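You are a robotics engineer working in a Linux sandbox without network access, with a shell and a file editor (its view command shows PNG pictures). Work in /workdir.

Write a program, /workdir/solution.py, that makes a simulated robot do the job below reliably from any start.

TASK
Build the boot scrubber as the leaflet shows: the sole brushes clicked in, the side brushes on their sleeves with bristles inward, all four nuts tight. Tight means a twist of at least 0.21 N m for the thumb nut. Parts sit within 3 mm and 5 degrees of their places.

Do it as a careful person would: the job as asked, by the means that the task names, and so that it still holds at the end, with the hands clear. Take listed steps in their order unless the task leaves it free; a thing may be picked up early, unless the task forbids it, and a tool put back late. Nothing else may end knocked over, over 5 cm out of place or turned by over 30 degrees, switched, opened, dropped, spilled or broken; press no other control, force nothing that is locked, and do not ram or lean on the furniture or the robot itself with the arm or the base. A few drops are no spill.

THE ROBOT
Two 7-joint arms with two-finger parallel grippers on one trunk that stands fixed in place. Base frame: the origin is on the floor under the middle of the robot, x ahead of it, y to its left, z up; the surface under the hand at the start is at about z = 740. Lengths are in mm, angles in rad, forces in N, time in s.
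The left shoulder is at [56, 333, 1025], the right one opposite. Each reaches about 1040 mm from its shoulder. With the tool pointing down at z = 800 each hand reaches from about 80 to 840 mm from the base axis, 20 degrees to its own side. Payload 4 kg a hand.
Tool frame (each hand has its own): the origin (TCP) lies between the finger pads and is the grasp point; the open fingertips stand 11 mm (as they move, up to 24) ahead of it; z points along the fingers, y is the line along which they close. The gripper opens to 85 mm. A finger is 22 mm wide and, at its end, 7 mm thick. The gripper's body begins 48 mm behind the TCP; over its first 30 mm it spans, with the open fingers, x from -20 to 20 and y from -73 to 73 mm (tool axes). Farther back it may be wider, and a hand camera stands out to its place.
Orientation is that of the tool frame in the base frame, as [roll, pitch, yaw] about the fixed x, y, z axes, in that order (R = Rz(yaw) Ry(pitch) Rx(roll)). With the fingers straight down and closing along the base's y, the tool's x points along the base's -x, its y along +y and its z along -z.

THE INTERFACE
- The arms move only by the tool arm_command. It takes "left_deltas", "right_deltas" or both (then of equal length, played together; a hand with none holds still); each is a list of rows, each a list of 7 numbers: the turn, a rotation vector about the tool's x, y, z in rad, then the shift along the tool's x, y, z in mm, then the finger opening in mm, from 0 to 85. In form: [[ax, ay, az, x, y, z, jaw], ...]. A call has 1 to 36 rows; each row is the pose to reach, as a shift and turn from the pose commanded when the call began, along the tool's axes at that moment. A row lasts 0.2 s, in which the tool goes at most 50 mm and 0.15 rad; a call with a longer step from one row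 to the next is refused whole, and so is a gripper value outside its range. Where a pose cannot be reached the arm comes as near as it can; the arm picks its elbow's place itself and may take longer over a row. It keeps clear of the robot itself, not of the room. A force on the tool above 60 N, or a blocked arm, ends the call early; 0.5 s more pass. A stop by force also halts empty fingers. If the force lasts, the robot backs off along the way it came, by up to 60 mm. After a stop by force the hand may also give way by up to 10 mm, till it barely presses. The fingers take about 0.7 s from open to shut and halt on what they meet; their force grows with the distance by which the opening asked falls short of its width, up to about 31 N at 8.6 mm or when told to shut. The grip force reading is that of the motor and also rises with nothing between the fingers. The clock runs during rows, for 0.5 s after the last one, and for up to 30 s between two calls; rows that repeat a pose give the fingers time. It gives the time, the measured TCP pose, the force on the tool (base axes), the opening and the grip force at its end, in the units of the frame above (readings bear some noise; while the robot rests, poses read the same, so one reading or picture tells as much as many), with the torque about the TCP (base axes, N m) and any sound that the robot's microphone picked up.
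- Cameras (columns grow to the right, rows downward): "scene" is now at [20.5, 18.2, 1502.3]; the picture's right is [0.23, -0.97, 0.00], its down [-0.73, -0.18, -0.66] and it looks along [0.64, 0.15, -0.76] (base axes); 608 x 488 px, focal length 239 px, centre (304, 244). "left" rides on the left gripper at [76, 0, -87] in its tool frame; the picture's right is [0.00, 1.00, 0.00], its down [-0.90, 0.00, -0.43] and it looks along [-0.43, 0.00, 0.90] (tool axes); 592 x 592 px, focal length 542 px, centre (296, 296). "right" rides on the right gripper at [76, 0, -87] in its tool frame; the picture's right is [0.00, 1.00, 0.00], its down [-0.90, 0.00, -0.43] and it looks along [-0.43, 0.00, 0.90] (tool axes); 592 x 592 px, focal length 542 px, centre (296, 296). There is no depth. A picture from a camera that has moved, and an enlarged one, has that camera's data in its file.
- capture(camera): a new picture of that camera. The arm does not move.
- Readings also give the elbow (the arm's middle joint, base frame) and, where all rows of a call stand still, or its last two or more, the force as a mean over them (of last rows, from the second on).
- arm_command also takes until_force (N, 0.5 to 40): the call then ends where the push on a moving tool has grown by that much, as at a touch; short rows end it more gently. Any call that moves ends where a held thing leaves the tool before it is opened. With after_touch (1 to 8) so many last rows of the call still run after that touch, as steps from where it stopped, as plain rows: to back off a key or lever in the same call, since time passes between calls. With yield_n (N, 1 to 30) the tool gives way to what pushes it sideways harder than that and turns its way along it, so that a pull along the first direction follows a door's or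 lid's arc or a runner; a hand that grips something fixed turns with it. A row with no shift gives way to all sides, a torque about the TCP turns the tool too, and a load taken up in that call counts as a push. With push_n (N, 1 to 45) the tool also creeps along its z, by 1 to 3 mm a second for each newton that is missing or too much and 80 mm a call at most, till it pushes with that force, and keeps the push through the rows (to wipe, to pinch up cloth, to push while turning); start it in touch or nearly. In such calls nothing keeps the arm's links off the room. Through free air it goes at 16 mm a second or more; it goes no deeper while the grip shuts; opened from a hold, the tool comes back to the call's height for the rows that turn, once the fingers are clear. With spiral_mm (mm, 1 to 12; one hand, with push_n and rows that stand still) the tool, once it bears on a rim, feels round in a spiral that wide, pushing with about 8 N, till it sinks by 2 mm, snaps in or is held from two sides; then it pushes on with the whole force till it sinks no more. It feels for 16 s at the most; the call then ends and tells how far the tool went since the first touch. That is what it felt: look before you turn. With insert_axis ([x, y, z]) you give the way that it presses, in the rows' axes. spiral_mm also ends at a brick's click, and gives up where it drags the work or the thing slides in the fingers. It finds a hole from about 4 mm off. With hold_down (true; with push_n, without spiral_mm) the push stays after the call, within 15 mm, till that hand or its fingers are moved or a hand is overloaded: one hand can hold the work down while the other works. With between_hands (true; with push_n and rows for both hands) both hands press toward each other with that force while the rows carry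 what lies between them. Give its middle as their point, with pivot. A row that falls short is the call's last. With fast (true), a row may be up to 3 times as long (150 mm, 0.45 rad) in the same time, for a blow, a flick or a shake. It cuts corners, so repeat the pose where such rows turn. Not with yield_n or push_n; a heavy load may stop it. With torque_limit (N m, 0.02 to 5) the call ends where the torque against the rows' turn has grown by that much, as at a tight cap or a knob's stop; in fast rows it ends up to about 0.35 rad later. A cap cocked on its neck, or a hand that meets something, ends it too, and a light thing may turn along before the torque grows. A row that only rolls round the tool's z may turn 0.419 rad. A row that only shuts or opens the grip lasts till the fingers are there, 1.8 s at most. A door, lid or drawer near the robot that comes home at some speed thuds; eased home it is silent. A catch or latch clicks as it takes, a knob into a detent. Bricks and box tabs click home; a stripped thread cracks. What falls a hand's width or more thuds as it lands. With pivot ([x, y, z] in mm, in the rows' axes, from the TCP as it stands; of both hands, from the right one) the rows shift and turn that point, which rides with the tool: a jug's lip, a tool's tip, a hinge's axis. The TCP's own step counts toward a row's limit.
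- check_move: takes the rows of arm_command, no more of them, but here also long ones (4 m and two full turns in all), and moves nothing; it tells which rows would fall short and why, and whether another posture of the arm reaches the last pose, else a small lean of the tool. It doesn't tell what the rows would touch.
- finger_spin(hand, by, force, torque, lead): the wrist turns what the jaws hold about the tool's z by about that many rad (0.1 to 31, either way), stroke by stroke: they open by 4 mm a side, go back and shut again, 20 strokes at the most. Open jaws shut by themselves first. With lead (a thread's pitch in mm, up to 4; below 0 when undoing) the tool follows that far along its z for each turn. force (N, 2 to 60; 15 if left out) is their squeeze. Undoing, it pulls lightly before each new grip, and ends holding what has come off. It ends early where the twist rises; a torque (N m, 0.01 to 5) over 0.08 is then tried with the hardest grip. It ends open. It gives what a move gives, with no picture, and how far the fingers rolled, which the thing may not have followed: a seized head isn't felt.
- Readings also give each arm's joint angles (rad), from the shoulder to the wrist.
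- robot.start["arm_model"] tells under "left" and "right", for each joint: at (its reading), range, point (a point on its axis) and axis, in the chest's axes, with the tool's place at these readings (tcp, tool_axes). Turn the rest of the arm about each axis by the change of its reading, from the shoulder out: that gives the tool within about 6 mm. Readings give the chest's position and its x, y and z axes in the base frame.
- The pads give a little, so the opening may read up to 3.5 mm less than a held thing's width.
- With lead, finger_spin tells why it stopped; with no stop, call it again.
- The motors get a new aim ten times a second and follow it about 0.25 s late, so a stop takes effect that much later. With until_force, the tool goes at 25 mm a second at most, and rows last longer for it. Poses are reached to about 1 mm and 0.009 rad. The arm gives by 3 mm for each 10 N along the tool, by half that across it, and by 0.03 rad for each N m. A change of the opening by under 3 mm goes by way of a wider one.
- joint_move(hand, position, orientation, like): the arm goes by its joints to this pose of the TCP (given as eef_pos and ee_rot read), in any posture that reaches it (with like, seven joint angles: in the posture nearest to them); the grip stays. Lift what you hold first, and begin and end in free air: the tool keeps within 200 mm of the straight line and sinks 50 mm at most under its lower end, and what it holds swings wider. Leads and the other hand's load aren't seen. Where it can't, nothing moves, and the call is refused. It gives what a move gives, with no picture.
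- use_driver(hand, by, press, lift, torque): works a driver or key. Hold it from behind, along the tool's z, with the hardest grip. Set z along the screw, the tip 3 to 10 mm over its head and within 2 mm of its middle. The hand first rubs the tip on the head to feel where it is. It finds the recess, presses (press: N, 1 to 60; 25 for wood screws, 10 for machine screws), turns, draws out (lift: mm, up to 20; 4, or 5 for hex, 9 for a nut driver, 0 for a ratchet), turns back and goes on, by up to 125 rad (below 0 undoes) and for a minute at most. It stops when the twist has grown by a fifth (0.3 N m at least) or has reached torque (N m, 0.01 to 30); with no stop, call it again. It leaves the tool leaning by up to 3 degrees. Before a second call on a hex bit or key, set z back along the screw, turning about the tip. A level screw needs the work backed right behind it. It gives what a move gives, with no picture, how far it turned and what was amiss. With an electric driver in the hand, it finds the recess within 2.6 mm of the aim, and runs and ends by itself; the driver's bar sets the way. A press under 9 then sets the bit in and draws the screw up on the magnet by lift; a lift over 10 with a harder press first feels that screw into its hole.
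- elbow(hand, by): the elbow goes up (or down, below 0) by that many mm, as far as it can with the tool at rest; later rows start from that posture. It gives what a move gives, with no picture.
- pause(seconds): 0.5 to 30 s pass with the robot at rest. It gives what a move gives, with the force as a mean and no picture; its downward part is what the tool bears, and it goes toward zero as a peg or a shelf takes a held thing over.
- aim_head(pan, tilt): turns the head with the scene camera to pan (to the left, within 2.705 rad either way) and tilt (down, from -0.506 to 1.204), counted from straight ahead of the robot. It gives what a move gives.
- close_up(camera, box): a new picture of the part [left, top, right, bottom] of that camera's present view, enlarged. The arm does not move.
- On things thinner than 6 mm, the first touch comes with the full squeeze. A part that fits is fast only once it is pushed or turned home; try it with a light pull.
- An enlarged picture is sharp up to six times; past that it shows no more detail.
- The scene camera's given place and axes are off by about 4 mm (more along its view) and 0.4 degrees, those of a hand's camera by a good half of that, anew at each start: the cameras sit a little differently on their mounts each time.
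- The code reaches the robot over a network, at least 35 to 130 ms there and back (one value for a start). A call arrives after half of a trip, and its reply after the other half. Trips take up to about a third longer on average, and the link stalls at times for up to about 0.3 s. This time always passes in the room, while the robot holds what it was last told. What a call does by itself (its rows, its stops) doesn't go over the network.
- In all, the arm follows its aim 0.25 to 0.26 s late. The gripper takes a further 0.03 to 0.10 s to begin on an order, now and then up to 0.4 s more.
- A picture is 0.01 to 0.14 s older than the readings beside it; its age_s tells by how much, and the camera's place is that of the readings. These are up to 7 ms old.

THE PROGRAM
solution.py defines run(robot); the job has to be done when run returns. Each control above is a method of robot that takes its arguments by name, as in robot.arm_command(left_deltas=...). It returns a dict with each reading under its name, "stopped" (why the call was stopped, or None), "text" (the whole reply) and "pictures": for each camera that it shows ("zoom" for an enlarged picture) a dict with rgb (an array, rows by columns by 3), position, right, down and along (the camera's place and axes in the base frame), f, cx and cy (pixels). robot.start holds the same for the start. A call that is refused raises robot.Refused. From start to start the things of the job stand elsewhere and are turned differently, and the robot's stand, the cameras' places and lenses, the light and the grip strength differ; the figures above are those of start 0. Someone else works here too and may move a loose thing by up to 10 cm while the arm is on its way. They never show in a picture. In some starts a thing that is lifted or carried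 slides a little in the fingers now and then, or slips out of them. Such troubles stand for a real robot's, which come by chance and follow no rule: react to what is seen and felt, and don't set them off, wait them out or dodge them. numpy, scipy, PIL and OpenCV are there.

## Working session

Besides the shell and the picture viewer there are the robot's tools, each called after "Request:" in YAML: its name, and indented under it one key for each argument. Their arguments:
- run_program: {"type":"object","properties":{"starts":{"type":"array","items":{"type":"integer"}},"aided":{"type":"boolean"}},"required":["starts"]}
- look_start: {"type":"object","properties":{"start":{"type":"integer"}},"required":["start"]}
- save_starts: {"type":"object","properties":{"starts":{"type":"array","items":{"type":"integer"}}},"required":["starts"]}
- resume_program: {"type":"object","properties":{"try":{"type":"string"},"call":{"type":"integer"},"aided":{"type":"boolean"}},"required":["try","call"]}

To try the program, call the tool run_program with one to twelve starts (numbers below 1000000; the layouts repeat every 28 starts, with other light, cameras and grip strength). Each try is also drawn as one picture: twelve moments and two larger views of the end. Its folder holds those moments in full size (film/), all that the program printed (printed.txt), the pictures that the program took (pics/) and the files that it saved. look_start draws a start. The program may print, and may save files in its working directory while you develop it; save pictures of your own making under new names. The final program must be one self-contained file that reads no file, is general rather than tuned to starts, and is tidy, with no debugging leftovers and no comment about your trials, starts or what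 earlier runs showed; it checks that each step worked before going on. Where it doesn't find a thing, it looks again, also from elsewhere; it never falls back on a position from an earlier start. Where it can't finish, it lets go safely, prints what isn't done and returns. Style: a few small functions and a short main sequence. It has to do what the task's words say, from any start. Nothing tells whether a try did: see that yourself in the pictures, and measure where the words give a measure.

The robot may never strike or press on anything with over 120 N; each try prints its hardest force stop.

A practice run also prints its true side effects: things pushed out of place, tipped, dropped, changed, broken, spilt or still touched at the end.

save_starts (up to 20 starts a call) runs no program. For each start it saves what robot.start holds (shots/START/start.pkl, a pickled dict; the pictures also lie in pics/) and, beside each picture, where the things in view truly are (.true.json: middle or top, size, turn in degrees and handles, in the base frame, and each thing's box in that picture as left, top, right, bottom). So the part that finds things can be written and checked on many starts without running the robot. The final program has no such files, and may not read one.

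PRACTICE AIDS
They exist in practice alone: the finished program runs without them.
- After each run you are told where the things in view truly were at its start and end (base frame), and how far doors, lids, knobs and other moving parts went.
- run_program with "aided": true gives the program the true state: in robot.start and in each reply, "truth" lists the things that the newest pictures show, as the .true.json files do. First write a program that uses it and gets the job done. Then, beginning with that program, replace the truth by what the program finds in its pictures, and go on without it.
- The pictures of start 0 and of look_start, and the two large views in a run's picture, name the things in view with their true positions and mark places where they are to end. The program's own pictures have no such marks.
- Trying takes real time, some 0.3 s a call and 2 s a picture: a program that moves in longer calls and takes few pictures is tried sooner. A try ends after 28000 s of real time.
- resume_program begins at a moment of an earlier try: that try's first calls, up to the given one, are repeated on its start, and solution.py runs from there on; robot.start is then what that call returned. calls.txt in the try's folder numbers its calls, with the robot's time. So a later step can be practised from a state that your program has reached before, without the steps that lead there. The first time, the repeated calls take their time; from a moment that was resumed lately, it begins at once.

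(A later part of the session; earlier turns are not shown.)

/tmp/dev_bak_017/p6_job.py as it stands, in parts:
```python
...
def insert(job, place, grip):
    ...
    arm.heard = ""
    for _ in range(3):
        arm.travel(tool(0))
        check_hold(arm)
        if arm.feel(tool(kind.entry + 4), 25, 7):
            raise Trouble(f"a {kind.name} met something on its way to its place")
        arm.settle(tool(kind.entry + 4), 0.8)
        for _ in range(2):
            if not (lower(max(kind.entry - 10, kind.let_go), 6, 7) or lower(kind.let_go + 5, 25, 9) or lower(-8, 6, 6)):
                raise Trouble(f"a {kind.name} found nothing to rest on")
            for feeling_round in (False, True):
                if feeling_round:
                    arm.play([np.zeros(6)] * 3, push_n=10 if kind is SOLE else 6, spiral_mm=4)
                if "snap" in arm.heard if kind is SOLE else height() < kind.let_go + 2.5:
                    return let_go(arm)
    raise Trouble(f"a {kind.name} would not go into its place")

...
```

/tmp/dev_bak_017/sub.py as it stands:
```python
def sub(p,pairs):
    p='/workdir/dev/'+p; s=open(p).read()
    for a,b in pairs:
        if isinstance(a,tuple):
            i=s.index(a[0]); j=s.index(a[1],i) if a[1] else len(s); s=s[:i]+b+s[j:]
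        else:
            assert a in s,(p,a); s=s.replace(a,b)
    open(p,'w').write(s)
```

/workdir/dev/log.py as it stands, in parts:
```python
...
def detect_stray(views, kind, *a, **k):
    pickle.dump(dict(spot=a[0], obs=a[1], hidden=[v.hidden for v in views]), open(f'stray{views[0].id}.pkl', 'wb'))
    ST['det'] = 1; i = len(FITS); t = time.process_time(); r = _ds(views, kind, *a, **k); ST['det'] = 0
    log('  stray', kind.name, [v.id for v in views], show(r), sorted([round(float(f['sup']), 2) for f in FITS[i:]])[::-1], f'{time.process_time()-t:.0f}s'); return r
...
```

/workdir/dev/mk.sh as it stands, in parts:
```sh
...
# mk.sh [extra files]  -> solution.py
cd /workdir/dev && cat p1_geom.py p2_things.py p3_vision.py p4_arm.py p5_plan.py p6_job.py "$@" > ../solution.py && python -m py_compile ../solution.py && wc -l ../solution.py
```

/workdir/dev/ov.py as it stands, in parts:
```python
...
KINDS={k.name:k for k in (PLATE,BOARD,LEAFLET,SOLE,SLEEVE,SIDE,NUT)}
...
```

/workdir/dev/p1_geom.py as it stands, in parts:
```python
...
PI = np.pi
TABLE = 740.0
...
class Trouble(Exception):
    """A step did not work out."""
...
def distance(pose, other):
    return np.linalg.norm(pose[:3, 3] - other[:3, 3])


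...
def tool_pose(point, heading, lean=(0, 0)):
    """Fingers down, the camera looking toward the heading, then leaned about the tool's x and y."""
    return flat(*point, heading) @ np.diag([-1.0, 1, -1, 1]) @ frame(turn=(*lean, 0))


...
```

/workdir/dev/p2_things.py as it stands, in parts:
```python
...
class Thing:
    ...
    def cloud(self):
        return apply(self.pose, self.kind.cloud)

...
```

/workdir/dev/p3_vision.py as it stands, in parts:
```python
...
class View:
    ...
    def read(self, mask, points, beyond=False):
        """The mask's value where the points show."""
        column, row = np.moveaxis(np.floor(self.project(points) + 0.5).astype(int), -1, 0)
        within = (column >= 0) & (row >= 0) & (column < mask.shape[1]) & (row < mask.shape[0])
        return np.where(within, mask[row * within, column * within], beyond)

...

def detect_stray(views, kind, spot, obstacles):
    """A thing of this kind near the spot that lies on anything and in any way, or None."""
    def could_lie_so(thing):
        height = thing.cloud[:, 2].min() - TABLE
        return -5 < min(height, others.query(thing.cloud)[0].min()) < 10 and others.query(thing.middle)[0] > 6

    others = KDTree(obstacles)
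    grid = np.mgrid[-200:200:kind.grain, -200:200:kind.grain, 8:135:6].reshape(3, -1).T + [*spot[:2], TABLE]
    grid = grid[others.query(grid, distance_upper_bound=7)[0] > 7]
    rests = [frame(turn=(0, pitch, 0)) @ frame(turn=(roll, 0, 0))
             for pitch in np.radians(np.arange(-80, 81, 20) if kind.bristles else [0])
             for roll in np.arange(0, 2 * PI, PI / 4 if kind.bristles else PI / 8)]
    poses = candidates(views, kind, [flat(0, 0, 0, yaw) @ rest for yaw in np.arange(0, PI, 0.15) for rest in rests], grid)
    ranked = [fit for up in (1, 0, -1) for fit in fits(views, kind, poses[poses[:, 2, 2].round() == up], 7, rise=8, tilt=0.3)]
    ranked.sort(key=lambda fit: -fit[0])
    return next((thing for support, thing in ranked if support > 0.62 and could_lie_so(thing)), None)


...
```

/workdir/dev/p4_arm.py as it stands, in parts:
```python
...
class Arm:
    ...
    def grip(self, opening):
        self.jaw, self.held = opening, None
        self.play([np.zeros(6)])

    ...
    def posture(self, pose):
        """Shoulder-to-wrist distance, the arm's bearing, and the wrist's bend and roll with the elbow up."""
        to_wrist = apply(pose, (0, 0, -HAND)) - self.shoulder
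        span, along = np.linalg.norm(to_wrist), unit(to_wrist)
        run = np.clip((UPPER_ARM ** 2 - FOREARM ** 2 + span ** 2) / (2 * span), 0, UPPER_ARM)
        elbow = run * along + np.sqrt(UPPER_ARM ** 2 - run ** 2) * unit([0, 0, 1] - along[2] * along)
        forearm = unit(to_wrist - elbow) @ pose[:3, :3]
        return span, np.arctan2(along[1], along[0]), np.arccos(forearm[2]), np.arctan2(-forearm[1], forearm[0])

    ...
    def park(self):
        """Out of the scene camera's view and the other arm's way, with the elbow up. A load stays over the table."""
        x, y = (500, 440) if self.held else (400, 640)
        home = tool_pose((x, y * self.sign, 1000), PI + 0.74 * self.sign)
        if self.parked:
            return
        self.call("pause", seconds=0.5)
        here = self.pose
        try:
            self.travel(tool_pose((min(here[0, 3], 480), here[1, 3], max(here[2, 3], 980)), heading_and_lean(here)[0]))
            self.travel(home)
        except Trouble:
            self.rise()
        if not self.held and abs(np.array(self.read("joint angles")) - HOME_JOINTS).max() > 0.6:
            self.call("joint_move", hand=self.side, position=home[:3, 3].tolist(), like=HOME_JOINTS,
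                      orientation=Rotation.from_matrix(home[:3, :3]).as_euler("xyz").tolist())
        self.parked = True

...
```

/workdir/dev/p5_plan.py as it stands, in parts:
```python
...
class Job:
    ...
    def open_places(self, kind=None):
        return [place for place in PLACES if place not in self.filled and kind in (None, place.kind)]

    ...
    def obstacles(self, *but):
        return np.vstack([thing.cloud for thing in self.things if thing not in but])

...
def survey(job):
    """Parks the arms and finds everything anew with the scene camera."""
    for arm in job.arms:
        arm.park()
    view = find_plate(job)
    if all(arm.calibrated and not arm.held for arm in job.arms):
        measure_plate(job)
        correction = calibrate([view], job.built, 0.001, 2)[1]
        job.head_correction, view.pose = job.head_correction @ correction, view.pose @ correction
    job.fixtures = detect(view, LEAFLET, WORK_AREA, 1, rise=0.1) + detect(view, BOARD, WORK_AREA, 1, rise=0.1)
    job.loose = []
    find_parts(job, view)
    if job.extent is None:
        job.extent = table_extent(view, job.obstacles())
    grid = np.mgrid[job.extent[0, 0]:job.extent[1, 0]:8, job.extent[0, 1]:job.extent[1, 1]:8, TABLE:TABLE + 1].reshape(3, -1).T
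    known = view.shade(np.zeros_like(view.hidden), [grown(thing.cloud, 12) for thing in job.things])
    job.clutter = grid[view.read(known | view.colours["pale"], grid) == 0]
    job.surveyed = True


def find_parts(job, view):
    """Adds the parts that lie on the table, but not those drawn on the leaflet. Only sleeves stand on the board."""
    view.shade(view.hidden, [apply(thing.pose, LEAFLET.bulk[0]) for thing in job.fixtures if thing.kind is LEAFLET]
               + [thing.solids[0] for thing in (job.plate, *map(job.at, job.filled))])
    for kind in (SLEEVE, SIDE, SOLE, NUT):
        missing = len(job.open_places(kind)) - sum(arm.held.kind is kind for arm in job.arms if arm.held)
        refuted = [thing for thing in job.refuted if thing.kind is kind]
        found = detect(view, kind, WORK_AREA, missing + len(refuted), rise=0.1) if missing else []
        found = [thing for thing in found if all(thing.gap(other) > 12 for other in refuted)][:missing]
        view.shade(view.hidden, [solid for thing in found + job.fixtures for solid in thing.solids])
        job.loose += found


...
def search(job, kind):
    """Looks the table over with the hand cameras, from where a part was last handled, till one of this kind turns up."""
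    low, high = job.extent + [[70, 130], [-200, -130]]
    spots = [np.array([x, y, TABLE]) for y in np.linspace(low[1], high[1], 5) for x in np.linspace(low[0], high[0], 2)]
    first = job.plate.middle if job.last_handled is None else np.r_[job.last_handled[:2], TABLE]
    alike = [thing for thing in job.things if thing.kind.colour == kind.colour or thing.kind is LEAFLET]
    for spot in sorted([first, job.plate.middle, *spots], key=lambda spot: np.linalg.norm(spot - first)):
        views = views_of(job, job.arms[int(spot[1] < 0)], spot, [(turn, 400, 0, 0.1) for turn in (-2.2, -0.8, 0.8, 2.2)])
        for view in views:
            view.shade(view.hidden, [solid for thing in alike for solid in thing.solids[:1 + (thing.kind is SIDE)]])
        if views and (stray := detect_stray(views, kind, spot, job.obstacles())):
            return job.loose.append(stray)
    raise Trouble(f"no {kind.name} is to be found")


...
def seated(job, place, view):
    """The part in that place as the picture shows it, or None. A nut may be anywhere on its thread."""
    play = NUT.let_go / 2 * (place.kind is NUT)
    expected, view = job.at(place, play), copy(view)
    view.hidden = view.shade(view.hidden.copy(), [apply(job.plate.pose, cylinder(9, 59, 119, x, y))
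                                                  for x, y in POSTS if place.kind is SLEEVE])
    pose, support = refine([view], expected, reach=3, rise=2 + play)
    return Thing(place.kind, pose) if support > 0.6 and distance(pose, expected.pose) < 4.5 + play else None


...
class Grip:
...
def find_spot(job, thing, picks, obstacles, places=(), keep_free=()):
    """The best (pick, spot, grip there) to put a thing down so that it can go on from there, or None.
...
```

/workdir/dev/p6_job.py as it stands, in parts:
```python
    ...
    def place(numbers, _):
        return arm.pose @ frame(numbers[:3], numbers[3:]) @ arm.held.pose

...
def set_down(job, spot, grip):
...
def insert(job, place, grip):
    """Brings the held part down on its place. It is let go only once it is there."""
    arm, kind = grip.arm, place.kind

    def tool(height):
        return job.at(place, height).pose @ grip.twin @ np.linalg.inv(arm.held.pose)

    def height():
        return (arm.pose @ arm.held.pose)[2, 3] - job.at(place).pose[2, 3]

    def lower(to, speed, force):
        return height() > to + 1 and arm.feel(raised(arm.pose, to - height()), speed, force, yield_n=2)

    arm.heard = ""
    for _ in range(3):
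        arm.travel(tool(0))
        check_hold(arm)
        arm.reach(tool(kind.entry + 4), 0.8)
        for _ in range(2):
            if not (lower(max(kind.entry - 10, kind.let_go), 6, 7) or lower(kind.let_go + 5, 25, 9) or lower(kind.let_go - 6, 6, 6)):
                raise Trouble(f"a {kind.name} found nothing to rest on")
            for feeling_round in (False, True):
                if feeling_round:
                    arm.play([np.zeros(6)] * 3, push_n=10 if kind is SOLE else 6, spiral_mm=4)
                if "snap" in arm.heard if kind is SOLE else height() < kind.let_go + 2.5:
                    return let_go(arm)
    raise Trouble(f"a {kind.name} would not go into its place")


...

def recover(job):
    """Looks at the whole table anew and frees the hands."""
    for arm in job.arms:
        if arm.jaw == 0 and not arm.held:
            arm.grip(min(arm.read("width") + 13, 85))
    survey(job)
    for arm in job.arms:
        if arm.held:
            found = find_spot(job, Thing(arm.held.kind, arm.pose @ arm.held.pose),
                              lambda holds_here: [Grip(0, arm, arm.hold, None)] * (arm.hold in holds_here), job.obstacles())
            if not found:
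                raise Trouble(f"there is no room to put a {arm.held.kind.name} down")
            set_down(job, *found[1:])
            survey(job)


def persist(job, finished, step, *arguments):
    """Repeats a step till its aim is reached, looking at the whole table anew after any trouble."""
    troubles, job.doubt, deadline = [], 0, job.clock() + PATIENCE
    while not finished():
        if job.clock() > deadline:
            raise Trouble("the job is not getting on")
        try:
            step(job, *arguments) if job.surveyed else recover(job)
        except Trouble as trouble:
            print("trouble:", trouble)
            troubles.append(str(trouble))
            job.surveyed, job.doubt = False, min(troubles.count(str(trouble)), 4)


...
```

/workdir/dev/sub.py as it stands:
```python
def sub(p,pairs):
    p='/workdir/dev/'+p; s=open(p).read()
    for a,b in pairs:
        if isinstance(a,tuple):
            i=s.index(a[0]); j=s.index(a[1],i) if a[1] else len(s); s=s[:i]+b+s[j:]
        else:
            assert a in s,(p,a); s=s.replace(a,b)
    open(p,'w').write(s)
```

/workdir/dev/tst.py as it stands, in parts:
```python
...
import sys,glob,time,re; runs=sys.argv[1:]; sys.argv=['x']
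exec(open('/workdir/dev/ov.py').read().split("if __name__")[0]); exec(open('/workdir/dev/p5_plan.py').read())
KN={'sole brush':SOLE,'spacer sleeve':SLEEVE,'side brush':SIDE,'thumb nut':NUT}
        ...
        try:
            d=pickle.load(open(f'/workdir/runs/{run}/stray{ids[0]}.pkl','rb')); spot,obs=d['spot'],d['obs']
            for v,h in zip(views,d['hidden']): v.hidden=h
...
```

Request:
run_program:
  starts: [32,38,46,54,55,37]
  aided: true

```text
start 32: the program ran to its end; ended at 3040 s after 1496 calls; force stops 0; side effects: none; picture: runs/018_start32/film.png
truly, at the start (base frame, mm): scrubber plate middle [688.0, 15.0, 799.0], turned -116.0 degrees; side brush middle [562.0, -215.0, 762.0], turned -19.0 degrees; side brush middle [578.0, -433.0, 762.0], turned -165.0 degrees; spacer sleeve middle [619.0, 454.0, 765.0], turned 81.0 degrees; spacer sleeve middle [708.0, 265.0, 765.0], turned -127.0 degrees; spacer sleeve middle [753.0, 219.0, 765.0], turned 3.0 degrees; spacer sleeve middle [546.0, 459.0, 765.0], turned -68.0 degrees; sole brush middle [617.0, 233.0, 762.0], turned 174.0 degrees; sole brush middle [908.0, 210.0, 762.0], turned -171.0 degrees; sole brush middle [491.0, -18.0, 762.0], turned 101.0 degrees; thumb nut middle [869.0, -288.0, 748.0], turned -55.0 degrees; thumb nut middle [787.0, -261.0, 748.0], turned -13.0 degrees; thumb nut middle [753.0, -511.0, 748.0], turned -133.0 degrees; thumb nut middle [729.0, -370.0, 748.0], turned 67.0 degrees
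truly, at the end (base frame, mm): scrubber plate middle [613.0, 64.0, 799.0], turned -117.0 degrees; side brush middle [562.0, -215.0, 762.0], turned -19.0 degrees; side brush middle [578.0, -433.0, 762.0], turned -165.0 degrees; spacer sleeve middle [596.0, 176.0, 774.0], turned 81.0 degrees; spacer sleeve middle [583.0, 498.0, 765.0], turned 148.0 degrees; spacer sleeve middle [753.0, 219.0, 765.0], turned 3.0 degrees; spacer sleeve middle [707.0, 473.0, 765.0], turned -87.0 degrees; sole brush middle [554.0, 94.0, 772.0], turned -117.0 degrees; sole brush middle [671.0, 34.0, 772.0], turned 62.0 degrees; sole brush middle [613.0, 64.0, 772.0], turned -117.0 degrees; thumb nut middle [869.0, -288.0, 748.0], turned -55.0 degrees; thumb nut middle [787.0, -261.0, 748.0], turned -13.0 degrees; thumb nut middle [753.0, -511.0, 748.0], turned -133.0 degrees; thumb nut middle [729.0, -370.0, 748.0], turned 67.0 degrees

start 38: the program ran to its end; ended at 3084 s after 1598 calls; force stops 0; side effects: none; picture: runs/018_start38/film.png
truly, at the start (base frame, mm): scrubber plate middle [548.0, 70.0, 799.0], turned -90.0 degrees; side brush middle [559.0, -167.0, 762.0], turned 11.0 degrees; side brush middle [610.0, -416.0, 762.0], turned -68.0 degrees; spacer sleeve middle [427.0, 307.0, 765.0], turned 108.0 degrees; spacer sleeve middle [522.0, 325.0, 765.0], turned 142.0 degrees; spacer sleeve middle [696.0, 586.0, 765.0], turned 13.0 degrees; spacer sleeve middle [508.0, 226.0, 765.0], turned 79.0 degrees; sole brush middle [514.0, 569.0, 762.0], turned -6.0 degrees; sole brush middle [709.0, 295.0, 762.0], turned 53.0 degrees; sole brush middle [825.0, 387.0, 762.0], turned 116.0 degrees; thumb nut middle [757.0, -266.0, 748.0], turned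 -165.0 degrees; thumb nut middle [735.0, -146.0, 748.0], turned -156.0 degrees; thumb nut middle [467.0, -275.0, 748.0], turned -122.0 degrees; thumb nut middle [403.0, -378.0, 748.0], turned -10.0 degrees
truly, at the end (base frame, mm): scrubber plate middle [549.0, 71.0, 799.0], turned -90.0 degrees; side brush middle [559.0, -167.0, 762.0], turned 11.0 degrees; side brush middle [610.0, -416.0, 762.0], turned -68.0 degrees; spacer sleeve middle [601.0, 285.0, 750.0], turned 84.0 degrees; spacer sleeve middle [736.0, 359.0, 750.0], turned -36.0 degrees; spacer sleeve middle [483.0, -22.0, 774.0], turned -44.0 degrees; spacer sleeve middle [542.0, 304.0, 750.0], turned 0.0 degrees; sole brush middle [483.0, 70.0, 772.0], turned -90.0 degrees; sole brush middle [615.0, 71.0, 772.0], turned -90.0 degrees; sole brush middle [549.0, 71.0, 772.0], turned 90.0 degrees; thumb nut middle [757.0, -266.0, 748.0], turned -165.0 degrees; thumb nut middle [735.0, -146.0, 748.0], turned -156.0 degrees; thumb nut middle [467.0, -275.0, 748.0], turned -122.0 degrees; thumb nut middle [403.0, -378.0, 748.0], turned -10.0 degrees

start 46: the program ran to its end; ended at 2878 s after 1381 calls; force stops 0; side effects: none; picture: runs/018_start46/film.png
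truly, at the start (base frame, mm): scrubber plate middle [548.0, -80.0, 799.0], turned -90.0 degrees; side brush middle [567.0, -324.0, 762.0], turned -37.0 degrees; side brush middle [499.0, -570.0, 762.0], turned -168.0 degrees; spacer sleeve middle [358.0, 78.0, 765.0], turned 101.0 degrees; spacer sleeve middle [392.0, 240.0, 765.0], turned -6.0 degrees; spacer sleeve middle [726.0, 297.0, 765.0], turned 61.0 degrees; spacer sleeve middle [508.0, 374.0, 750.0], turned -2.0 degrees; sole brush middle [613.0, 168.0, 762.0], turned 3.0 degrees; sole brush middle [393.0, -98.0, 762.0], turned 98.0 degrees; sole brush middle [834.0, 267.0, 762.0], turned -103.0 degrees; thumb nut middle [655.0, -442.0, 748.0], turned -22.0 degrees; thumb nut middle [741.0, -61.0, 748.0], turned -104.0 degrees; thumb nut middle [561.0, -461.0, 748.0], turned 135.0 degrees; thumb nut middle [724.0, -138.0, 748.0], turned 97.0 degrees
truly, at the end (base frame, mm): scrubber plate middle [548.0, -80.0, 799.0], turned -89.0 degrees; side brush middle [567.0, -324.0, 762.0], turned -37.0 degrees; side brush middle [499.0, -570.0, 762.0], turned -168.0 degrees; spacer sleeve middle [725.0, -339.0, 765.0], turned -80.0 degrees; spacer sleeve middle [550.0, 135.0, 765.0], turned 39.0 degrees; spacer sleeve middle [726.0, 297.0, 765.0], turned 61.0 degrees; spacer sleeve middle [508.0, 374.0, 750.0], turned -2.0 degrees; sole brush middle [482.0, -80.0, 772.0], turned -90.0 degrees; sole brush middle [614.0, -79.0, 772.0], turned 91.0 degrees; sole brush middle [548.0, -80.0, 772.0], turned 91.0 degrees; thumb nut middle [655.0, -442.0, 748.0], turned -22.0 degrees; thumb nut middle [741.0, -61.0, 748.0], turned -104.0 degrees; thumb nut middle [561.0, -461.0, 748.0], turned 135.0 degrees;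 thumb nut middle [724.0, -138.0, 748.0], turned 97.0 degrees; shoe nozzle middle [640.0, 925.0, 793.0], turned -90.0 degrees

start 54: the program ran to its end; ended at 3483 s after 1790 calls; force stops 0; side effects: scrubber sleeve on the floor; picture: runs/018_start54/film.png
truly, at the start (base frame, mm): scrubber plate middle [707.0, -83.0, 799.0], turned -169.0 degrees; side brush middle [680.0, -276.0, 762.0], turned 0.0 degrees; side brush middle [536.0, -437.0, 762.0], turned 125.0 degrees; spacer sleeve middle [485.0, 22.0, 765.0], turned 21.0 degrees; spacer sleeve middle [611.0, 458.0, 765.0], turned -125.0 degrees; spacer sleeve middle [588.0, 277.0, 773.0], turned 122.0 degrees; spacer sleeve middle [481.0, 346.0, 750.0], turned -96.0 degrees; sole brush middle [551.0, 174.0, 762.0], turned -117.0 degrees; sole brush middle [509.0, -85.0, 762.0], turned 58.0 degrees; sole brush middle [679.0, 123.0, 762.0], turned 146.0 degrees; thumb nut middle [744.0, -411.0, 748.0], turned 161.0 degrees; thumb nut middle [855.0, -440.0, 748.0], turned 73.0 degrees; thumb nut middle [855.0, -315.0, 748.0], turned -177.0 degrees; thumb nut middle [652.0, -397.0, 748.0], turned -2.0 degrees
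truly, at the end (base frame, mm): scrubber plate middle [604.0, -148.0, 799.0], turned -170.0 degrees; side brush middle [688.0, -327.0, 762.0], turned 21.0 degrees; side brush middle [536.0, -437.0, 762.0], turned 125.0 degrees; spacer sleeve middle [496.0, 75.0, 750.0], turned 65.0 degrees; spacer sleeve middle [661.0, 198.0, 765.0], turned 43.0 degrees; spacer sleeve middle [113.0, 263.0, 10.0], turned -149.0 degrees; spacer sleeve middle [481.0, 346.0, 750.0], turned -96.0 degrees; sole brush middle [604.0, -148.0, 772.0], turned -170.0 degrees; sole brush middle [593.0, -83.0, 772.0], turned -170.0 degrees; sole brush middle [616.0, -213.0, 772.0], turned 10.0 degrees; thumb nut middle [744.0, -411.0, 748.0], turned 161.0 degrees; thumb nut middle [855.0, -440.0, 748.0], turned 73.0 degrees; thumb nut middle [855.0, -315.0, 748.0], turned -177.0 degrees; thumb nut middle [652.0, -397.0, 748.0], turned -2.0 degrees

start 55: the program ran to its end; ended at 2854 s after 1382 calls; force stops 0; side effects: none; picture: runs/018_start55/film.png
truly, at the start (base frame, mm): scrubber plate middle [496.0, 49.0, 799.0], turned -5.0 degrees; side brush middle [469.0, -187.0, 762.0], turned 93.0 degrees; side brush middle [475.0, -392.0, 762.0], turned 30.0 degrees; spacer sleeve middle [468.0, 311.0, 765.0], turned -109.0 degrees; spacer sleeve middle [323.0, 463.0, 765.0], turned 174.0 degrees; spacer sleeve middle [333.0, 361.0, 765.0], turned 175.0 degrees; spacer sleeve middle [478.0, 228.0, 765.0], turned -103.0 degrees; sole brush middle [370.0, 278.0, 762.0], turned -13.0 degrees; sole brush middle [718.0, 319.0, 762.0], turned -178.0 degrees; sole brush middle [530.0, 531.0, 762.0], turned 165.0 degrees; thumb nut middle [734.0, 112.0, 748.0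], turned 19.0 degrees; thumb nut middle [675.0, -21.0, 748.0], turned 101.0 degrees; thumb nut middle [661.0, -240.0, 748.0], turned -37.0 degrees; thumb nut middle [759.0, -376.0, 748.0], turned 30.0 degrees
truly, at the end (base frame, mm): scrubber plate middle [497.0, 49.0, 799.0], turned -5.0 degrees; side brush middle [469.0, -187.0, 762.0], turned 93.0 degrees; side brush middle [475.0, -392.0, 762.0], turned 30.0 degrees; spacer sleeve middle [559.0, 268.0, 765.0], turned 27.0 degrees; spacer sleeve middle [323.0, 463.0, 765.0], turned 174.0 degrees; spacer sleeve middle [333.0, 361.0, 765.0], turned 175.0 degrees; spacer sleeve middle [659.0, 268.0, 765.0], turned -120.0 degrees; sole brush middle [491.0, -17.0, 772.0], turned -5.0 degrees; sole brush middle [503.0, 115.0, 772.0], turned 175.0 degrees; sole brush middle [497.0, 49.0, 772.0], turned 175.0 degrees; thumb nut middle [734.0, 112.0, 748.0], turned 19.0 degrees; thumb nut middle [675.0, -21.0, 748.0], turned 101.0 degrees; thumb nut middle [661.0, -240.0, 748.0], turned -37.0 degrees; thumb nut middle [759.0, -376.0, 748.0], turned 30.0 degrees

start 37: the program ran to its end; ended at 2755 s after 1369 calls; force stops 0; side effects: none; picture: runs/018_start37/film.png
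truly, at the start (base frame, mm): scrubber plate middle [530.0, 34.0, 799.0], turned -94.0 degrees; side brush middle [734.0, -480.0, 762.0], turned -176.0 degrees; side brush middle [500.0, -418.0, 762.0], turned 135.0 degrees; spacer sleeve middle [625.0, 203.0, 765.0], turned 58.0 degrees; spacer sleeve middle [554.0, 263.0, 765.0], turned 102.0 degrees; spacer sleeve middle [626.0, 268.0, 765.0], turned 88.0 degrees; spacer sleeve middle [595.0, 412.0, 773.0], turned -162.0 degrees; sole brush middle [366.0, 29.0, 762.0], turned -101.0 degrees; sole brush middle [516.0, 561.0, 762.0], turned 11.0 degrees; sole brush middle [462.0, 249.0, 762.0], turned 134.0 degrees; thumb nut middle [682.0, -107.0, 748.0], turned -36.0 degrees; thumb nut middle [430.0, -189.0, 748.0], turned -77.0 degrees; thumb nut middle [703.0, 17.0, 748.0], turned 82.0 degrees; thumb nut middle [521.0, -264.0, 748.0], turned 44.0 degrees
truly, at the end (base frame, mm): scrubber plate middle [531.0, 34.0, 799.0], turned -95.0 degrees; side brush middle [734.0, -480.0, 762.0], turned -176.0 degrees; side brush middle [500.0, -418.0, 762.0], turned 135.0 degrees; spacer sleeve middle [604.0, 120.0, 774.0], turned 132.0 degrees; spacer sleeve middle [737.0, 227.0, 765.0], turned -3.0 degrees; spacer sleeve middle [638.0, 304.0, 765.0], turned 147.0 degrees; spacer sleeve middle [737.0, 327.0, 765.0], turned -115.0 degrees; sole brush middle [531.0, 34.0, 772.0], turned -94.0 degrees; sole brush middle [596.0, 29.0, 772.0], turned -95.0 degrees; sole brush middle [465.0, 39.0, 772.0], turned 85.0 degrees; thumb nut middle [682.0, -107.0, 748.0], turned -36.0 degrees; thumb nut middle [430.0, -189.0, 748.0], turned -77.0 degrees; thumb nut middle [703.0, 17.0, 748.0], turned 82.0 degrees; thumb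 nut middle [521.0, -264.0, 748.0], turned 44.0 degrees
```

```bash
cd /workdir; for d in runs/018_*; do grep -h "PRINT" $d/log.txt | cut -c9-100 | sort | uniq -c | sort -rn | head -4; echo; done; n=$(grep -n "TROUBLE a sleeve" runs/018_start55/log.txt | head -1 | cut -d: -f1); sed -n $((n-14)),$((n))p runs/018_start55/log.txt | cut -c1-200 | sed 's/ q \[.*\]//'; grep -h -A12 "> insert <sleeve" runs/017_start15/log.txt | head -14 | cut -c1-200 | sed 's/ q \[.*\]//'
```

```text
     20 PRINT trouble: a sleeve found nothing to rest on
      1 PRINT Not fitted: ['sleeve', 'sleeve', 'sleeve', 'sleeve', 'side brush', 'side brush', 'nut'

     20 PRINT trouble: a sleeve found nothing to rest on
      1 PRINT Not fitted: ['sleeve', 'sleeve', 'sleeve', 'sleeve', 'side brush', 'side brush', 'nut'

     18 PRINT trouble: a sleeve found nothing to rest on
      6 PRINT trouble: a sleeve slipped from the fingers
      1 PRINT trouble: a sole brush slipped from the fingers
      1 PRINT trouble: a sole brush is not where it was

     18 PRINT trouble: a sleeve found nothing to rest on
      1 PRINT Not fitted: ['sleeve', 'sleeve', 'sleeve', 'sleeve', 'side brush', 'side brush', 'nut'

     10 PRINT trouble: a sleeve found nothing to rest on
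      2 PRINT trouble: no sleeve is to be found
      2 PRINT trouble: a sole brush slipped from the fingers
      2 PRINT trouble: a sleeve is not where it was

     20 PRINT trouble: a sleeve found nothing to rest on
      1 PRINT trouble: a sole brush is not where it was
      1 PRINT Not fitted: ['sleeve', 'sleeve', 'sleeve', 'sleeve', 'side brush', 'side brush', 'nut'

  389.2  . #217 l arm_c 1  [468.2 311.4 840.9] h169.1 l[0.2 0. ] F [0.7, 0.3, 0.1] w 33.0
  392.6  . #219 l arm_c 9 {'until_force': 8} [468.2 310.7 799.1] h169.1 l[-0.3 -0. ] F [-0.2, 0.2, -0.5] w 33.0
  394.9  . #221 l arm_c 1  [468.6 310.6 799.8] h169.1 l[-0.3 -0. ] F [0.3, 0.1, -0.2] w 19.4
  396.8  . #222 l arm_c 7  [467.9 310.3 933.7] h169.1 l[-0.3 -0. ] F [0.8, -0.6, -0.9] w 19.4
  397.9 > insert <sleeve [ 92. -66.   9.] y-0.00 t0> <left c1.0 hold [ 0.   0.  60.3] h-0.0 l[0. 0.]>
  399.6  . #224 l arm_c 6  [410.6 122.3 934.8] h152.6 l[0.  0.1] F [0.2, -0.7, 0.3] w 19.4
  400.7  > check_hold left
  400.7     fit sleeve [39] sup 1.00 [-0.673, -0.053, 0.568, -0.0, -0.001, -0.0]
  400.7     fit sleeve [39] sup 1.00 [-1.049, -0.106, 1.037, -0.001, 0.002, -0.001]
  400.7      held dev [-0.67 -0.05  0.57] [-0.   -0.04 -0.  ]
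  402.1  . #227 l arm_c 3 {'until_force': 8} [410.9 123.  923.6] h152.6 l[-0.1  0. ] F [0.3, 0.4, -0.4] w 19.4
  406.1  . #229 l arm_c 12 {'until_force': 7} [411.2 123.2 909.3] h152.1 l[-0.1 -0. ] F [0.0, 0.4, -0.2] w 19.4
  410.1  . #230 l arm_c 17 {'until_force': 9} [411.1 123.2 824.5] h152.2 l[-0.1  0. ] F [0.4, 0.4, 0.4] w 19.4
  412.7  . #231 l arm_c 10 {'until_force': 6} [411.  123.2 813.6] h152.1 l[-0.1 -0. ] F [-1.2, -1.5, 0.2] w 19.4
  412.7  !! TROUBLE a sleeve found nothing to rest on
  525.6 > insert <sleeve [92. 66.  9.] y-0.00 t0> <left c1.0 hold [ 0.   0.  60.3] h-0.0 l[0. 0.]>
  527.6  . #289 l arm_c 6  [544.2 129.1 935.5] h156.5 l[0.4 0.2] F [0.2, -0.3, -0.2] w 19.8
  528.7  > check_hold left
  528.7     fit sleeve [51] sup 1.00 [0.014, 0.358, 0.175, -0.003, 0.005, -0.0]
  528.7     fit sleeve [51] sup 1.00 [-0.155, 0.4, 0.416, -0.003, 0.006, -0.001]
  528.7      held dev [0.01 0.36 0.17] [-0.18  0.28 -0.  ]
  530.1  . #292 l arm_c 3 {'until_force': 7} [548.1 129.9 922. ] h156.6 l[ 0.1 -0.3] F [0.1, -0.9, 0.9] w 19.8
  530.8  . #293 l arm_c 1  [545.9 128.9 923.4] h156.6 l[ 0.2 -0.2] F [0.2, -0.1, -1.0] w 19.8
  534.9  . #295 l arm_c 12 {'until_force': 7} [545.7 129.1 910. ] h156.6 l[ 0.2 -0.3] F [0.3, 0.0, 0.2] w 19.8
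  539.0  . #296 l arm_c 18 {'until_force': 9} [545.4 129.  824.1] h156.6 l[ 0.2 -0.3] F [0.3, 0.9, -0.7] w 19.8
  542.5  . #297 l arm_c 19 {'until_force': 6} [545.7 129.1 810.9] h156.5 l[ 0.1 -0.2] F [-0.7, 0.4, 1.6] w 19.8 stopped in row 15 (left hand): force
  543.5  . #298 l arm_c 1  [545.7 129.1 810.9] h156.5 l[ 0.1 -0.2] F [-0.3, -0.2, 0.0] w 33.1
  545.2  . #299 l arm_c 5  [546.4 128.7 896.6] h156.6 l[ 0.1 -0.2] F [0.1, 0.0, -0.3] w 33.1
--
```

```bash
cd /workdir && python - <<'E'
exec(open('dev/sub.py').read())
sub('p6_job.py',[("or lower(kind.let_go - 6, 6, 6)):","or lower(-8, 6, 6)):")])
E
cat >> dev/log.py <<'E'
_pr = print; SEEN = []
def print(*a):
    _pr(*a); s = ' '.join(map(str, a)); SEEN.append(s)
    if 'slipped' not in s and 'DROPPED' not in s and (SEEN[-12:].count(s) > 3 or 'is to be found' in s and SEEN.count(s) > 1): raise RuntimeError('dev abort: ' + s)
E
for r in 46 54 32; do echo == $r; grep  "TROUBLE\|truth odd\|stray" runs/018_start$r/log.txt | grep -v "nothing to rest" | uniq -f1 | cut -c1-190 | sed 's/spacer //g; s/\.0//g' | head -30; done
```

```text
== 46
   33.2   truth odd {('sl', (508, 374, 750), 90)}
== 54
   40.4   truth odd {('sl', (481, 346, 750), 90)}
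  186.2    !! TROUBLE a side brush is not where it was
  211.7   truth odd {('sl', (481, 346, 750), 90)}
  269.2    !! TROUBLE a sole brush slipped from the fingers
  294.8   truth odd {('sl', (481, 346, 750), 90)}
  779.1   !! TROUBLE a sole brush slipped from the fingers
  804.5   truth odd {('sl', (481, 346, 750), 90)}
 1086.3   truth odd {('sl', (496, 75, 750), 90), ('sl', (481, 346, 750), 90)}
 1349.1  !! TROUBLE a sleeve slipped from the fingers
 1378.3   truth odd {('sl', (580, 25, 750), 90), ('sl', (496, 75, 750), 90), ('sl', (481, 346, 750), 90)}
 2051.4   truth odd {('sl', (580, 25, 750), 90), ('sl', (496, 75, 750), 90), ('sl', (481, 346, 750), 90), ('sl', (113, 263, 10), 90)}
 2098.5    stray sleeve [145, 146, 147, 148] <sleeve [505.64 342.81 748.95] y169.84 t90> [1, 1, 1, 0.43, 0.38, 0.36, 0.15, 0.15, 0.12] 3s
 2098.5   truth odd {('sl', (580, 25, 750), 90), ('sl', (496, 75, 750), 90), ('sl', (481, 346, 750), 90), ('sl', (113, 263, 10), 90)}
 2208   truth odd {('sl', (496, 75, 750), 90), ('sl', (481, 346, 750), 90)}
 2318.3    stray sleeve [160, 161, 162, 163] <sleeve [661.41 198.51 739.2 ] y108.92 t0> [0.93, 0.93, 0.22, 0.14] 2s
 2318.3   truth odd {('sl', (496, 75, 750), 90), ('sl', (481, 346, 750), 90)}
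 2325.2  !! TROUBLE a sleeve is not where it was
 2348.3   truth odd {('sl', (496, 75, 750), 90), ('sl', (481, 346, 750), 90)}
 2397    stray sleeve [169, 170, 171, 172] <sleeve [660.9 198.  788.2] h-78.2 l[-0.8  0.2]> [0.95, 0.93, 0.2, 0.2, 0.17] 3s
 2397   truth odd {('sl', (496, 75, 750), 90), ('sl', (481, 346, 750), 90)}
 2422.4    stray sleeve [173, 174, 175, 176]  [] 0s
 2444.5    stray sleeve [177, 178, 179, 180]  [0.92, 0.42] 1s
 2474.1    stray sleeve [181, 182, 183, 184]  [] 0s
 2496.3    stray sleeve [185, 186, 187, 188] <sleeve [455.8  348.12 749.31] y1772 t90> [1, 1, 1, 0.35, 0.21, 08, 06] 2s
 2496.3   truth odd {('sl', (113, 263, 10), 90), ('sl', (496, 75, 750), 90), ('sl', (481, 346, 750), 90)}
 2513.5   !! TROUBLE a sleeve is not where it was
 2543.9   truth odd {('sl', (496, 75, 750), 90), ('sl', (481, 346, 750), 90)}
 2587.7    stray sleeve [194, 195, 196, 197] <sleeve [505.41 343.15 749.43] y-45 t89> [1, 1, 1, 1, 1, 1, 1, 1, 1, 0.18, 0.16, 0.15, 0.15, 0.14, 0.13, 0.13, 0.1] 7s
 2587.7   truth odd {('sl', (113, 263, 10), 90), ('sl', (496, 75, 750), 90), ('sl', (481, 346, 750), 90)}
 2616.9    stray sleeve [198, 199, 200, 201]  [] 0s
== 32
```

```bash
cd /workdir && f() { sed -n $2p runs/$1/log.txt | grep -v "     <" | cut -c1-200 | sed 's/ q \[.*\]//'; }; n=$(grep -n "2051.4   truth odd" runs/018_start54/log.txt | cut -d: -f1); f 018_start54 $((n-42)),$((n-10)); for r in 46 38 55 37; do echo == $r; grep -a "TROUBLE\|truth odd\|stray" runs/018_start$r/log.txt | grep -v "nothing to rest" | uniq -f1 | cut -c1-170 | sed 's/spacer //g; s/\.0//g' | head -20; done
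```

```text
 1998.5  . #996 l arm_c 7  [659.9 149.3 934.5] h-139.2 l[0.1 0.1] F [1.1, 0.4, -0.5] w 19.2
 1999.6 > insert <sleeve [-92.  66.   9.] y-0.00 t0> <left c1.3 hold [ 0.   0.  60.3] h-0.0 l[0. 0.]>
 2002.5  . #998 l arm_c 11  [ 500.9 -100.4  934.5] h145.3 l[-0.   0.1] F [0.1, 0.0, -0.3] w 19.2
 2003.5  > check_hold left
 2003.5     fit sleeve [140] sup 0.99 [0.715, 0.014, 0.004, -0.003, -0.005, -0.0]
 2003.5     fit sleeve [140] sup 1.00 [0.657, -0.225, 0.074, -0.009, -0.004, 0.0]
 2003.5      held dev [0.71 0.01 0.  ] [-0.18 -0.29 -0.  ]
 2005.1  . #1001 l arm_c 3 {'until_force': 8} [502.6 -99.3 923. ] h145.4 l[-0.2  0.1] F [0.3, 0.1, -1.0] w 19.2
 2007.0  . #1003 l arm_c 1  [502.6 -99.4 922.9] h145.4 l[0.6 0.2] F [0.6, -0.1, -0.2] w 19.2
 2008.9  . #1005 l arm_c 1  [500.5 -99.3 922.8] h145.4 l[0.1 0.5] F [0.1, 0.1, -0.3] w 19.2
 2010.8  . #1007 l arm_c 1  [502.2 -98.4 922.6] h145.4 l[0.1 0.5] F [0.4, -1.1, -1.1] w 19.2
 2012.8  . #1009 l arm_c 1  [502.3 -98.7 923.3] h145.4 l[0.5 0.3] F [0.0, 0.7, -1.2] w 19.2
 2016.9  . #1011 l arm_c 12 {'until_force': 7} [501.3 -98.9 909.1] h145.4 l[0.6 0.2] F [0.0, 0.5, -0.1] w 19.2
 2021.1  . #1012 l arm_c 18 {'until_force': 9} [501.5 -99.2 823.8] h145.4 l[0.6 0.3] F [0.7, 0.1, 0.3] w 19.2
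 2023.7  . #1013 l arm_c 10 {'until_force': 6} [502.  -99.  812.6] h145.4 l[ 0.3 -0.1] F [0.6, -0.4, -0.1] w 19.2
 2023.7  !! TROUBLE a sleeve found nothing to rest on
 2023.7 PRINT trouble: a sleeve found nothing to rest on
 2024.8 > survey
 2028.0  . #1016 l arm_c 7  [501.5 -98.4 933.6] h145.4 l[ 0.3 -0.2] F [0.6, -0.1, -0.8] w 19.2
 2030.2  . #1018 l arm_c 2  [480.5 -99.3 979.3] h145.4 l[0.2 0.1] F [-0.2, 0.2, -1.7] w 19.2
 2035.1  . #1020 l arm_c 14  [500.5 439.8 999.2] h-137.7 l[-0.1 -0.3] F [0.6, 0.2, -0.2] w 0.2 heard: thud, thud stopped in row 14 (left hand): the held thing 
 2036.7  . #1021 l joint 0  [ 499.8  439.9 1000.7] h-137.7 l[ 0.  -0.3] F [0.9, -0.3, 0.7] w 0.2
 2037.8    detect plate 142 1 [0.97, 0.19, 0.12, 0.12]
 2037.8  > measure_plate
 2043.7   . #1027 r arm_c 14  [ 585.5 -126.4 1028.7] h130.0 l[-0.  12.7] F [0.2, 1.1, -0.1] w 33.5
 2050.3   . #1030 r arm_c 19  [ 603.7 -175.6 1024.4] h-93.1 l[ 0.2 12.7] F [0.0, -0.2, 0.0] w 33.5
 2051.4     fit plate [143, 144] sup 0.94 [0.189, -0.089, -0.002, -0.0, -0.0, 0.001]
 2051.4     fit sleeve [143] sup 0.00 [0.0, 0.0, 0.0, 0.0, 0.0, 0.0]
 2051.4     fit sleeve [144] sup 0.00 [0.0, 0.0, 0.0, 0.0, 0.0, 0.0]
 2051.4     fit sleeve [143] sup 0.00 [0.0, 0.0, 0.0, 0.0, 0.0, 0.0]
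 2051.4     fit sleeve [144] sup 0.00 [0.0, 0.0, 0.0, 0.0, 0.0, 0.0]
 2051.4     fit sleeve [143] sup 0.00 [0.0, 0.0, 0.0, 0.0, 0.0, 0.0]
 2051.4     fit sleeve [144] sup 0.00 [0.0, 0.0, 0.0, 0.0, 0.0, 0.0]
== 46
   33.2   truth odd {('sl', (508, 374, 750), 90)}
== 38
  260.1  !! TROUBLE a sole brush is not in its place
  334.8   !! TROUBLE a sole brush is not where it was
  450.6  !! TROUBLE a sole brush slipped from the fingers
  475.6   truth odd {('sole brus', (696, 341, 756), 97)}
  985.8  !! TROUBLE a sleeve slipped from the fingers
 1523   truth odd {('sl', (528, 171, 759), 90)}
 1563.2    stray sleeve [120, 121, 122, 123] <sleeve [5077 1574 759.5 ] y-117.59 t91> [0.93, 0.93, 0.93, 0.25, 0.22] 4s
 1563.2   truth odd {('sl', (528, 171, 759), 90)}
 1666.6   truth odd {('sl', (542, 304, 750), 90)}
 1758.2  !! TROUBLE a sleeve slipped from the fingers
 1783   truth odd {('sl', (542, 304, 750), 90), ('sl', (601, 285, 750), 90)}
 2314.1  !! TROUBLE a sleeve slipped from the fingers
 2339.2   truth odd {('sl', (542, 304, 750), 90), ('sl', (601, 285, 750), 90), ('sl', (736, 359, 750), 90)}
 2813.4  !! TROUBLE a sleeve slipped from the fingers
 2838.4   truth odd {('sl', (542, 304, 750), 90), ('sl', (601, 285, 750), 90), ('sl', (736, 359, 750), 90)}
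 2875.3  !! TROUBLE a sleeve slipped from the fingers
 2899.4   truth odd {('sl', (542, 304, 750), 90), ('sl', (601, 285, 750), 90), ('sl', (736, 359, 750), 90)}
== 55
  184.5  !! TROUBLE a sole brush is not where it was
 1547.6   truth odd {('sl', (498, 438, 968), 3)}
== 37
```

```bash
cd /workdir && f() { sed -n $2p runs/$1/log.txt | cut -c1-200 | sed 's/ q \[.*\]//'; }; n=$(grep -n "2325.2  !! TROUBLE" runs/018_start54/log.txt | cut -d: -f1); f 018_start54 $((n-52)),$((n)) | grep -v "\. #\|<nut\|<side\|fit sleeve"; echo;  n=$(grep -n "260.1  !! TROUBLE" runs/018_start38/log.txt | cut -d: -f1); f 018_start38 $((n-12)),$((n+22))
```

```text
 2241.8 > survey
 2256.9    detect plate 157 1 [0.96, 0.21, 0.13, 0.12, 0.05]
 2256.9  > measure_plate
 2269.3     fit plate [158, 159] sup 0.94 [0.048, 0.204, -0.002, -0.0, 0.0, 0.0]
 2269.3      plate [ 604.29 -147.69  740.  ] y10.38 t0
 2269.3    fit plate [157] sup 0.95 [-0.0, -0.0, -0.0, 0.027, 0.014, -0.049, 0.0, 0.0, 0.0]
 2269.3    detect leaflet 157 1 [0.98, 0.33]
 2269.3    detect peg board 157 1 [1.0, 0.36, 0.36, 0.27, 0.25]
 2269.3    detect sleeve 157 3 [1.0, 0.77, 0.77, 0.75, 0.75, 0.75, 0.75, 0.45, 0.43, 0.25, 0.18]
 2269.3    detect side brush 157 2 [0.99, 0.97, 0.44, 0.44, 0.42, 0.41, 0.4, 0.4, 0.37, 0.37, 0.35, 0.34, 0.34, 0.34, 0.31, 0.31, 0.28, 0.28, 0.28, 0.26, 0.25, 0.24, 0.22, 0.21, 0.21, 0.21, 0.21, 0.2]
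 2269.3    detect nut 157 3 [0.98, 0.97, 0.89, 0.7, 0.68, 0.66, 0.66, 0.66, 0.63, 0.61, 0.59, 0.57, 0.54, 0.47]
 2269.3   truth odd {('spacer sl', (496.0, 75.0, 750.0), 90), ('spacer sl', (481.0, 346.0, 750.0), 90)}
 2269.3     <plate [ 604.29 -147.69  740.  ] y10.38 t0>
 2269.3     <leaflet [ 916.71 -194.8   740.01] y-85.35 t63>
 2269.3     <peg board [639.75 315.91 740.01] y0.13 t0>
 2269.3     <sleeve [660.45 200.95 740.  ] y10.60 t0>
 2269.3     <sleeve [454.43 351.13 750.  ] y-5.44 t90>
 2269.3     <sleeve [516.78  65.54 750.  ] y154.94 t90>
 2269.3 extent [ 460.71 -726.87 1095.34  547.1 ] filled 3
 2286.0 > search sleeve
 2318.3    stray sleeve [160, 161, 162, 163] <sleeve [661.41 198.51 739.2 ] y108.92 t0> [0.93, 0.93, 0.22, 0.14] 2s
 2318.3   truth odd {('spacer sl', (496.0, 75.0, 750.0), 90), ('spacer sl', (481.0, 346.0, 750.0), 90)}
 2321.1 > take <sleeve [660.45 200.95 740.  ] y10.60 t0> <left c2.2 hold [ 0.   0.  60.3] h-0.0 l[0. 0.]>
 2325.2    detect sleeve 164 1 [0.9, 0.85]
 2325.2  !! TROUBLE a sleeve is not where it was

  243.8  > check_hold left
  243.8     fit sole brush [25] sup 1.00 [-0.551, -0.322, -0.066, 0.001, 0.017, -0.003]
  243.8     fit sole brush [25] sup 1.00 [-1.445, -0.435, 1.521, 0.002, 0.046, -0.001]
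  243.8      held dev [-0.55 -0.32 -0.07] [ 0.06  0.97 -0.17]
  249.4  . #140 l arm_c 23 {'until_force': 8} [613.3  70.4 793.4] h90.0 l[-0. -1.] F [0.1, 1.0, -1.4] w 32.0
  253.0  . #142 l arm_c 10 {'until_force': 7} [613.5  70.  783.2] h90.0 l[ 0.1 -0.9] F [0.9, -0.3, -1.2] w 32.0
  254.6  . #143 l arm_c 6 {'until_force': 6} [613.8  70.  781.4] h90.0 l[ 0.1 -0.6] F [0.8, 0.0, 0.8] w 32.0 heard: snap stopped in row 6 (left hand): force
  255.5  . #144 l arm_c 1  [613.7  70.  781.3] h90.0 l[ 0.1 -0.6] F [0.5, 0.2, -0.9] w 45.1
  257.3  . #145 l arm_c 6  [614.2  70.9 894.8] h90.0 l[ 0.1 -0.6] F [0.7, -0.7, -0.5] w 45.1
  258.3 > confirm <sole brush [  0. -66.   9.] y-0.00 t0> left
  259.1  . #147 l arm_c 1  [613.7  68.  919.4] h90.0 l[ 0.1 -0.1] F [0.1, -0.4, -0.7] w 45.1
  260.1    fit sole brush [26] sup 0.98 [0.113, -0.511, 4.775, 0.0, 0.0, 0.002]
  260.1  !! TROUBLE a sole brush is not in its place
  260.1 PRINT trouble: a sole brush is not in its place
  261.3 > survey
  263.9  . #152 l arm_c 4  [481.6  67.4 978.6] h90.0 l[0.1 0.1] F [0.0, -0.2, 0.8] w 45.1
  269.1  . #154 l arm_c 18  [ 399.2  641.3 1001.2] h-137.3 l[-0.3 -0.3] F [1.1, 0.7, 0.2] w 45.1
  271.3    detect plate 28 1 [0.89, 0.34, 0.31, 0.14, 0.06]
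  271.3  > measure_plate
  277.6   . #161 l arm_c 19  [ 550.9   92.4 1028.9] h82.9 l[-0.  12.4] F [-0.7, 1.5, 0.5] w 45.1
  283.1   . #164 l arm_c 19  [ 530.5   57.7 1031.5] h-138.7 l[-0.3 12.7] F [-0.4, 0.8, 0.3] w 45.1
  284.2     fit plate [29, 30] sup 0.94 [-0.909, -0.186, -0.002, -0.0, 0.0, -0.004]
  284.2     fit sole brush [29] sup 0.90 [-1.953, -0.348, 0.075, -0.0, 0.0, 0.001]
  284.2   > press_home <sole brush [  0. -66.   9.] y-0.00 t0>
  286.4    . #167 l arm_c 7  [614.4  69.8 899.4] h-90.0 l[0.4 0.3] F [0.1, 0.2, 0.5] w 4.0
  291.1    . #169 l arm_c 15 {'until_force': 6} [613.1  69.1 825.7] h-90.1 l[-0.  -0.2] F [0.0, 0.2, 0.7] w 4.0
  294.9    . #170 l arm_c 18 {'until_force': 10} [614.1  69.5 818.3] h-90.1 l[-0.1 -0.1] F [0.0, 0.3, 0.4] w 4.0 stopped in row 16 (left hand): force
  296.4    . #171 l arm_c 5  [614.5  70.2 897.5] h-90.1 l[-0.1 -0.2] F [0.3, 0.4, -0.2] w 4.0
  297.5     fit sole brush [29] sup 0.00 [0.0, 0.0, 0.0, 0.0, 0.0, 0.0]
  297.5     fit sole brush [30] sup 0.00 [0.0, 0.0, 0.0, 0.0, 0.0, 0.0]
  297.5      plate [547.93  70.3  740.  ] y89.98 t0
  297.5    fit plate [28] sup 0.97 [-0.0, -0.0, 0.0, 0.078, -0.827, 1.18, -0.0, -0.0, -0.002]
  297.5    detect leaflet 28 1 [0.82, 0.77, 0.72, 0.47, 0.45]
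  297.5    detect peg board 28 1 [0.95, 0.53, 0.52, 0.42, 0.4]
  297.5    detect sleeve 28 4 [1.0, 1.0, 1.0, 1.0, 0.55, 0.53, 0.52, 0.5, 0.5, 0.4, 0.38, 0.3]
```

```bash
cd /workdir && python - <<'E'
exec(open('dev/sub.py').read())
sub('p3_vision.py',[
(('def detect_stray(views, kind, spot, obstacles):','    grid = np.mgrid[-200'),
'''def detect_stray(views, kind, spot, known):
    """A thing of this kind near the spot, not among the known ones, that lies on anything and in any way; or None."""
    def could_lie_so(thing):
        height = thing.cloud[:, 2].min() - TABLE
        return (-5 < min(height, others.query(thing.cloud)[0].min()) < 10 and others.query(thing.middle)[0] > 3
                and min(map(thing.gap, known)) > 12)

    others = KDTree(np.vstack([thing.cloud for thing in known]))
''')])
sub('p4_arm.py',[
('''with the elbow up. A load stays over the table."""
        x, y = (500, 440) if self.held else (400, 640)
        home = tool_pose((x, y * self.sign, 1000), PI + 0.74 * self.sign)
''','''with the elbow up."""
        home = tool_pose((400, 640 * self.sign, 1000), PI + 0.74 * self.sign)
'''),
("if not self.held and abs(np.array","if abs(np.array")])
sub('p5_plan.py',[
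("if all(arm.calibrated and not arm.held for arm in job.arms):","if all(arm.calibrated for arm in job.arms):"),
("        missing = len(job.open_places(kind)) - sum(arm.held.kind is kind for arm in job.arms if arm.held)\n","        missing = len(job.open_places(kind))\n"),
("detect_stray(views, kind, spot, job.obstacles())","detect_stray(views, kind, spot, job.things)"),
("    return Thing(place.kind, pose) if support > 0.6 and distance(pose, expected.pose) < 4.5 + play else None",
 "    there = support > 0.6 and (abs(pose - expected.pose)[:3, 3] < [4, 4, 7 + play]).all()\n    return Thing(place.kind, pose) if there else None"),
])
sub('p6_job.py',[
(('def recover(job):','def persist('),
'''def recover(job):
    """Frees the hands and looks at the whole table anew."""
    for arm in job.arms:
        if arm.held:
            found = find_spot(job, Thing(arm.held.kind, arm.pose @ arm.held.pose),
                              lambda holds_here: [Grip(0, arm, arm.hold, None)] * (arm.hold in holds_here), job.obstacles())
            if not found:
                raise Trouble(f"there is no room to put a {arm.held.kind.name} down")
            set_down(job, *found[1:])
        elif arm.jaw == 0:
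            arm.grip(min(arm.read("width") + 13, 85))
    survey(job)


''')])
E
sed -i "s/obs=a\[1\], hidden/known=[(t.kind.name, t.pose) for t in a[1]], hidden/" dev/log.py
python - <<'E'
s=open('/workdir/dev/tst.py').read()
s=s.replace("spot,obs=d['spot'],d['obs']","spot=d['spot']; obs=[Thing(KINDS[n],p) for n,p in d['known']] if 'known' in d else [type('T',(),dict(cloud=d['obs'],middle=np.zeros(3)))]")
open('/workdir/dev/tst.py','w').write(s)
E
python dev/tst.py 017_start10:39; dev/mk.sh log.py; sed -n '/^def set_down/,/^def relay/p' dev/p6_job.py
```

```text
017_start10 [39, 40, 41, 42] 23s (array([429.,  75., 760.]), 112) [1.12, 0.82, 0.78, 0.69] truth {(430.0, 75.0, 761.0): 113, (699.0, 120.0, 756.0): 97}
1381 ../solution.py
def set_down(job, spot, grip):
    arm, tool = grip.arm, grip.tool(spot)
    arm.travel(tool)
    if not arm.feel(raised(tool, 6), 25, 6):
        arm.feel(raised(tool, -12), 6, 3)
    job.loose.append(spot)
    let_go(arm)


def relay(job, thing, **wishes):
```

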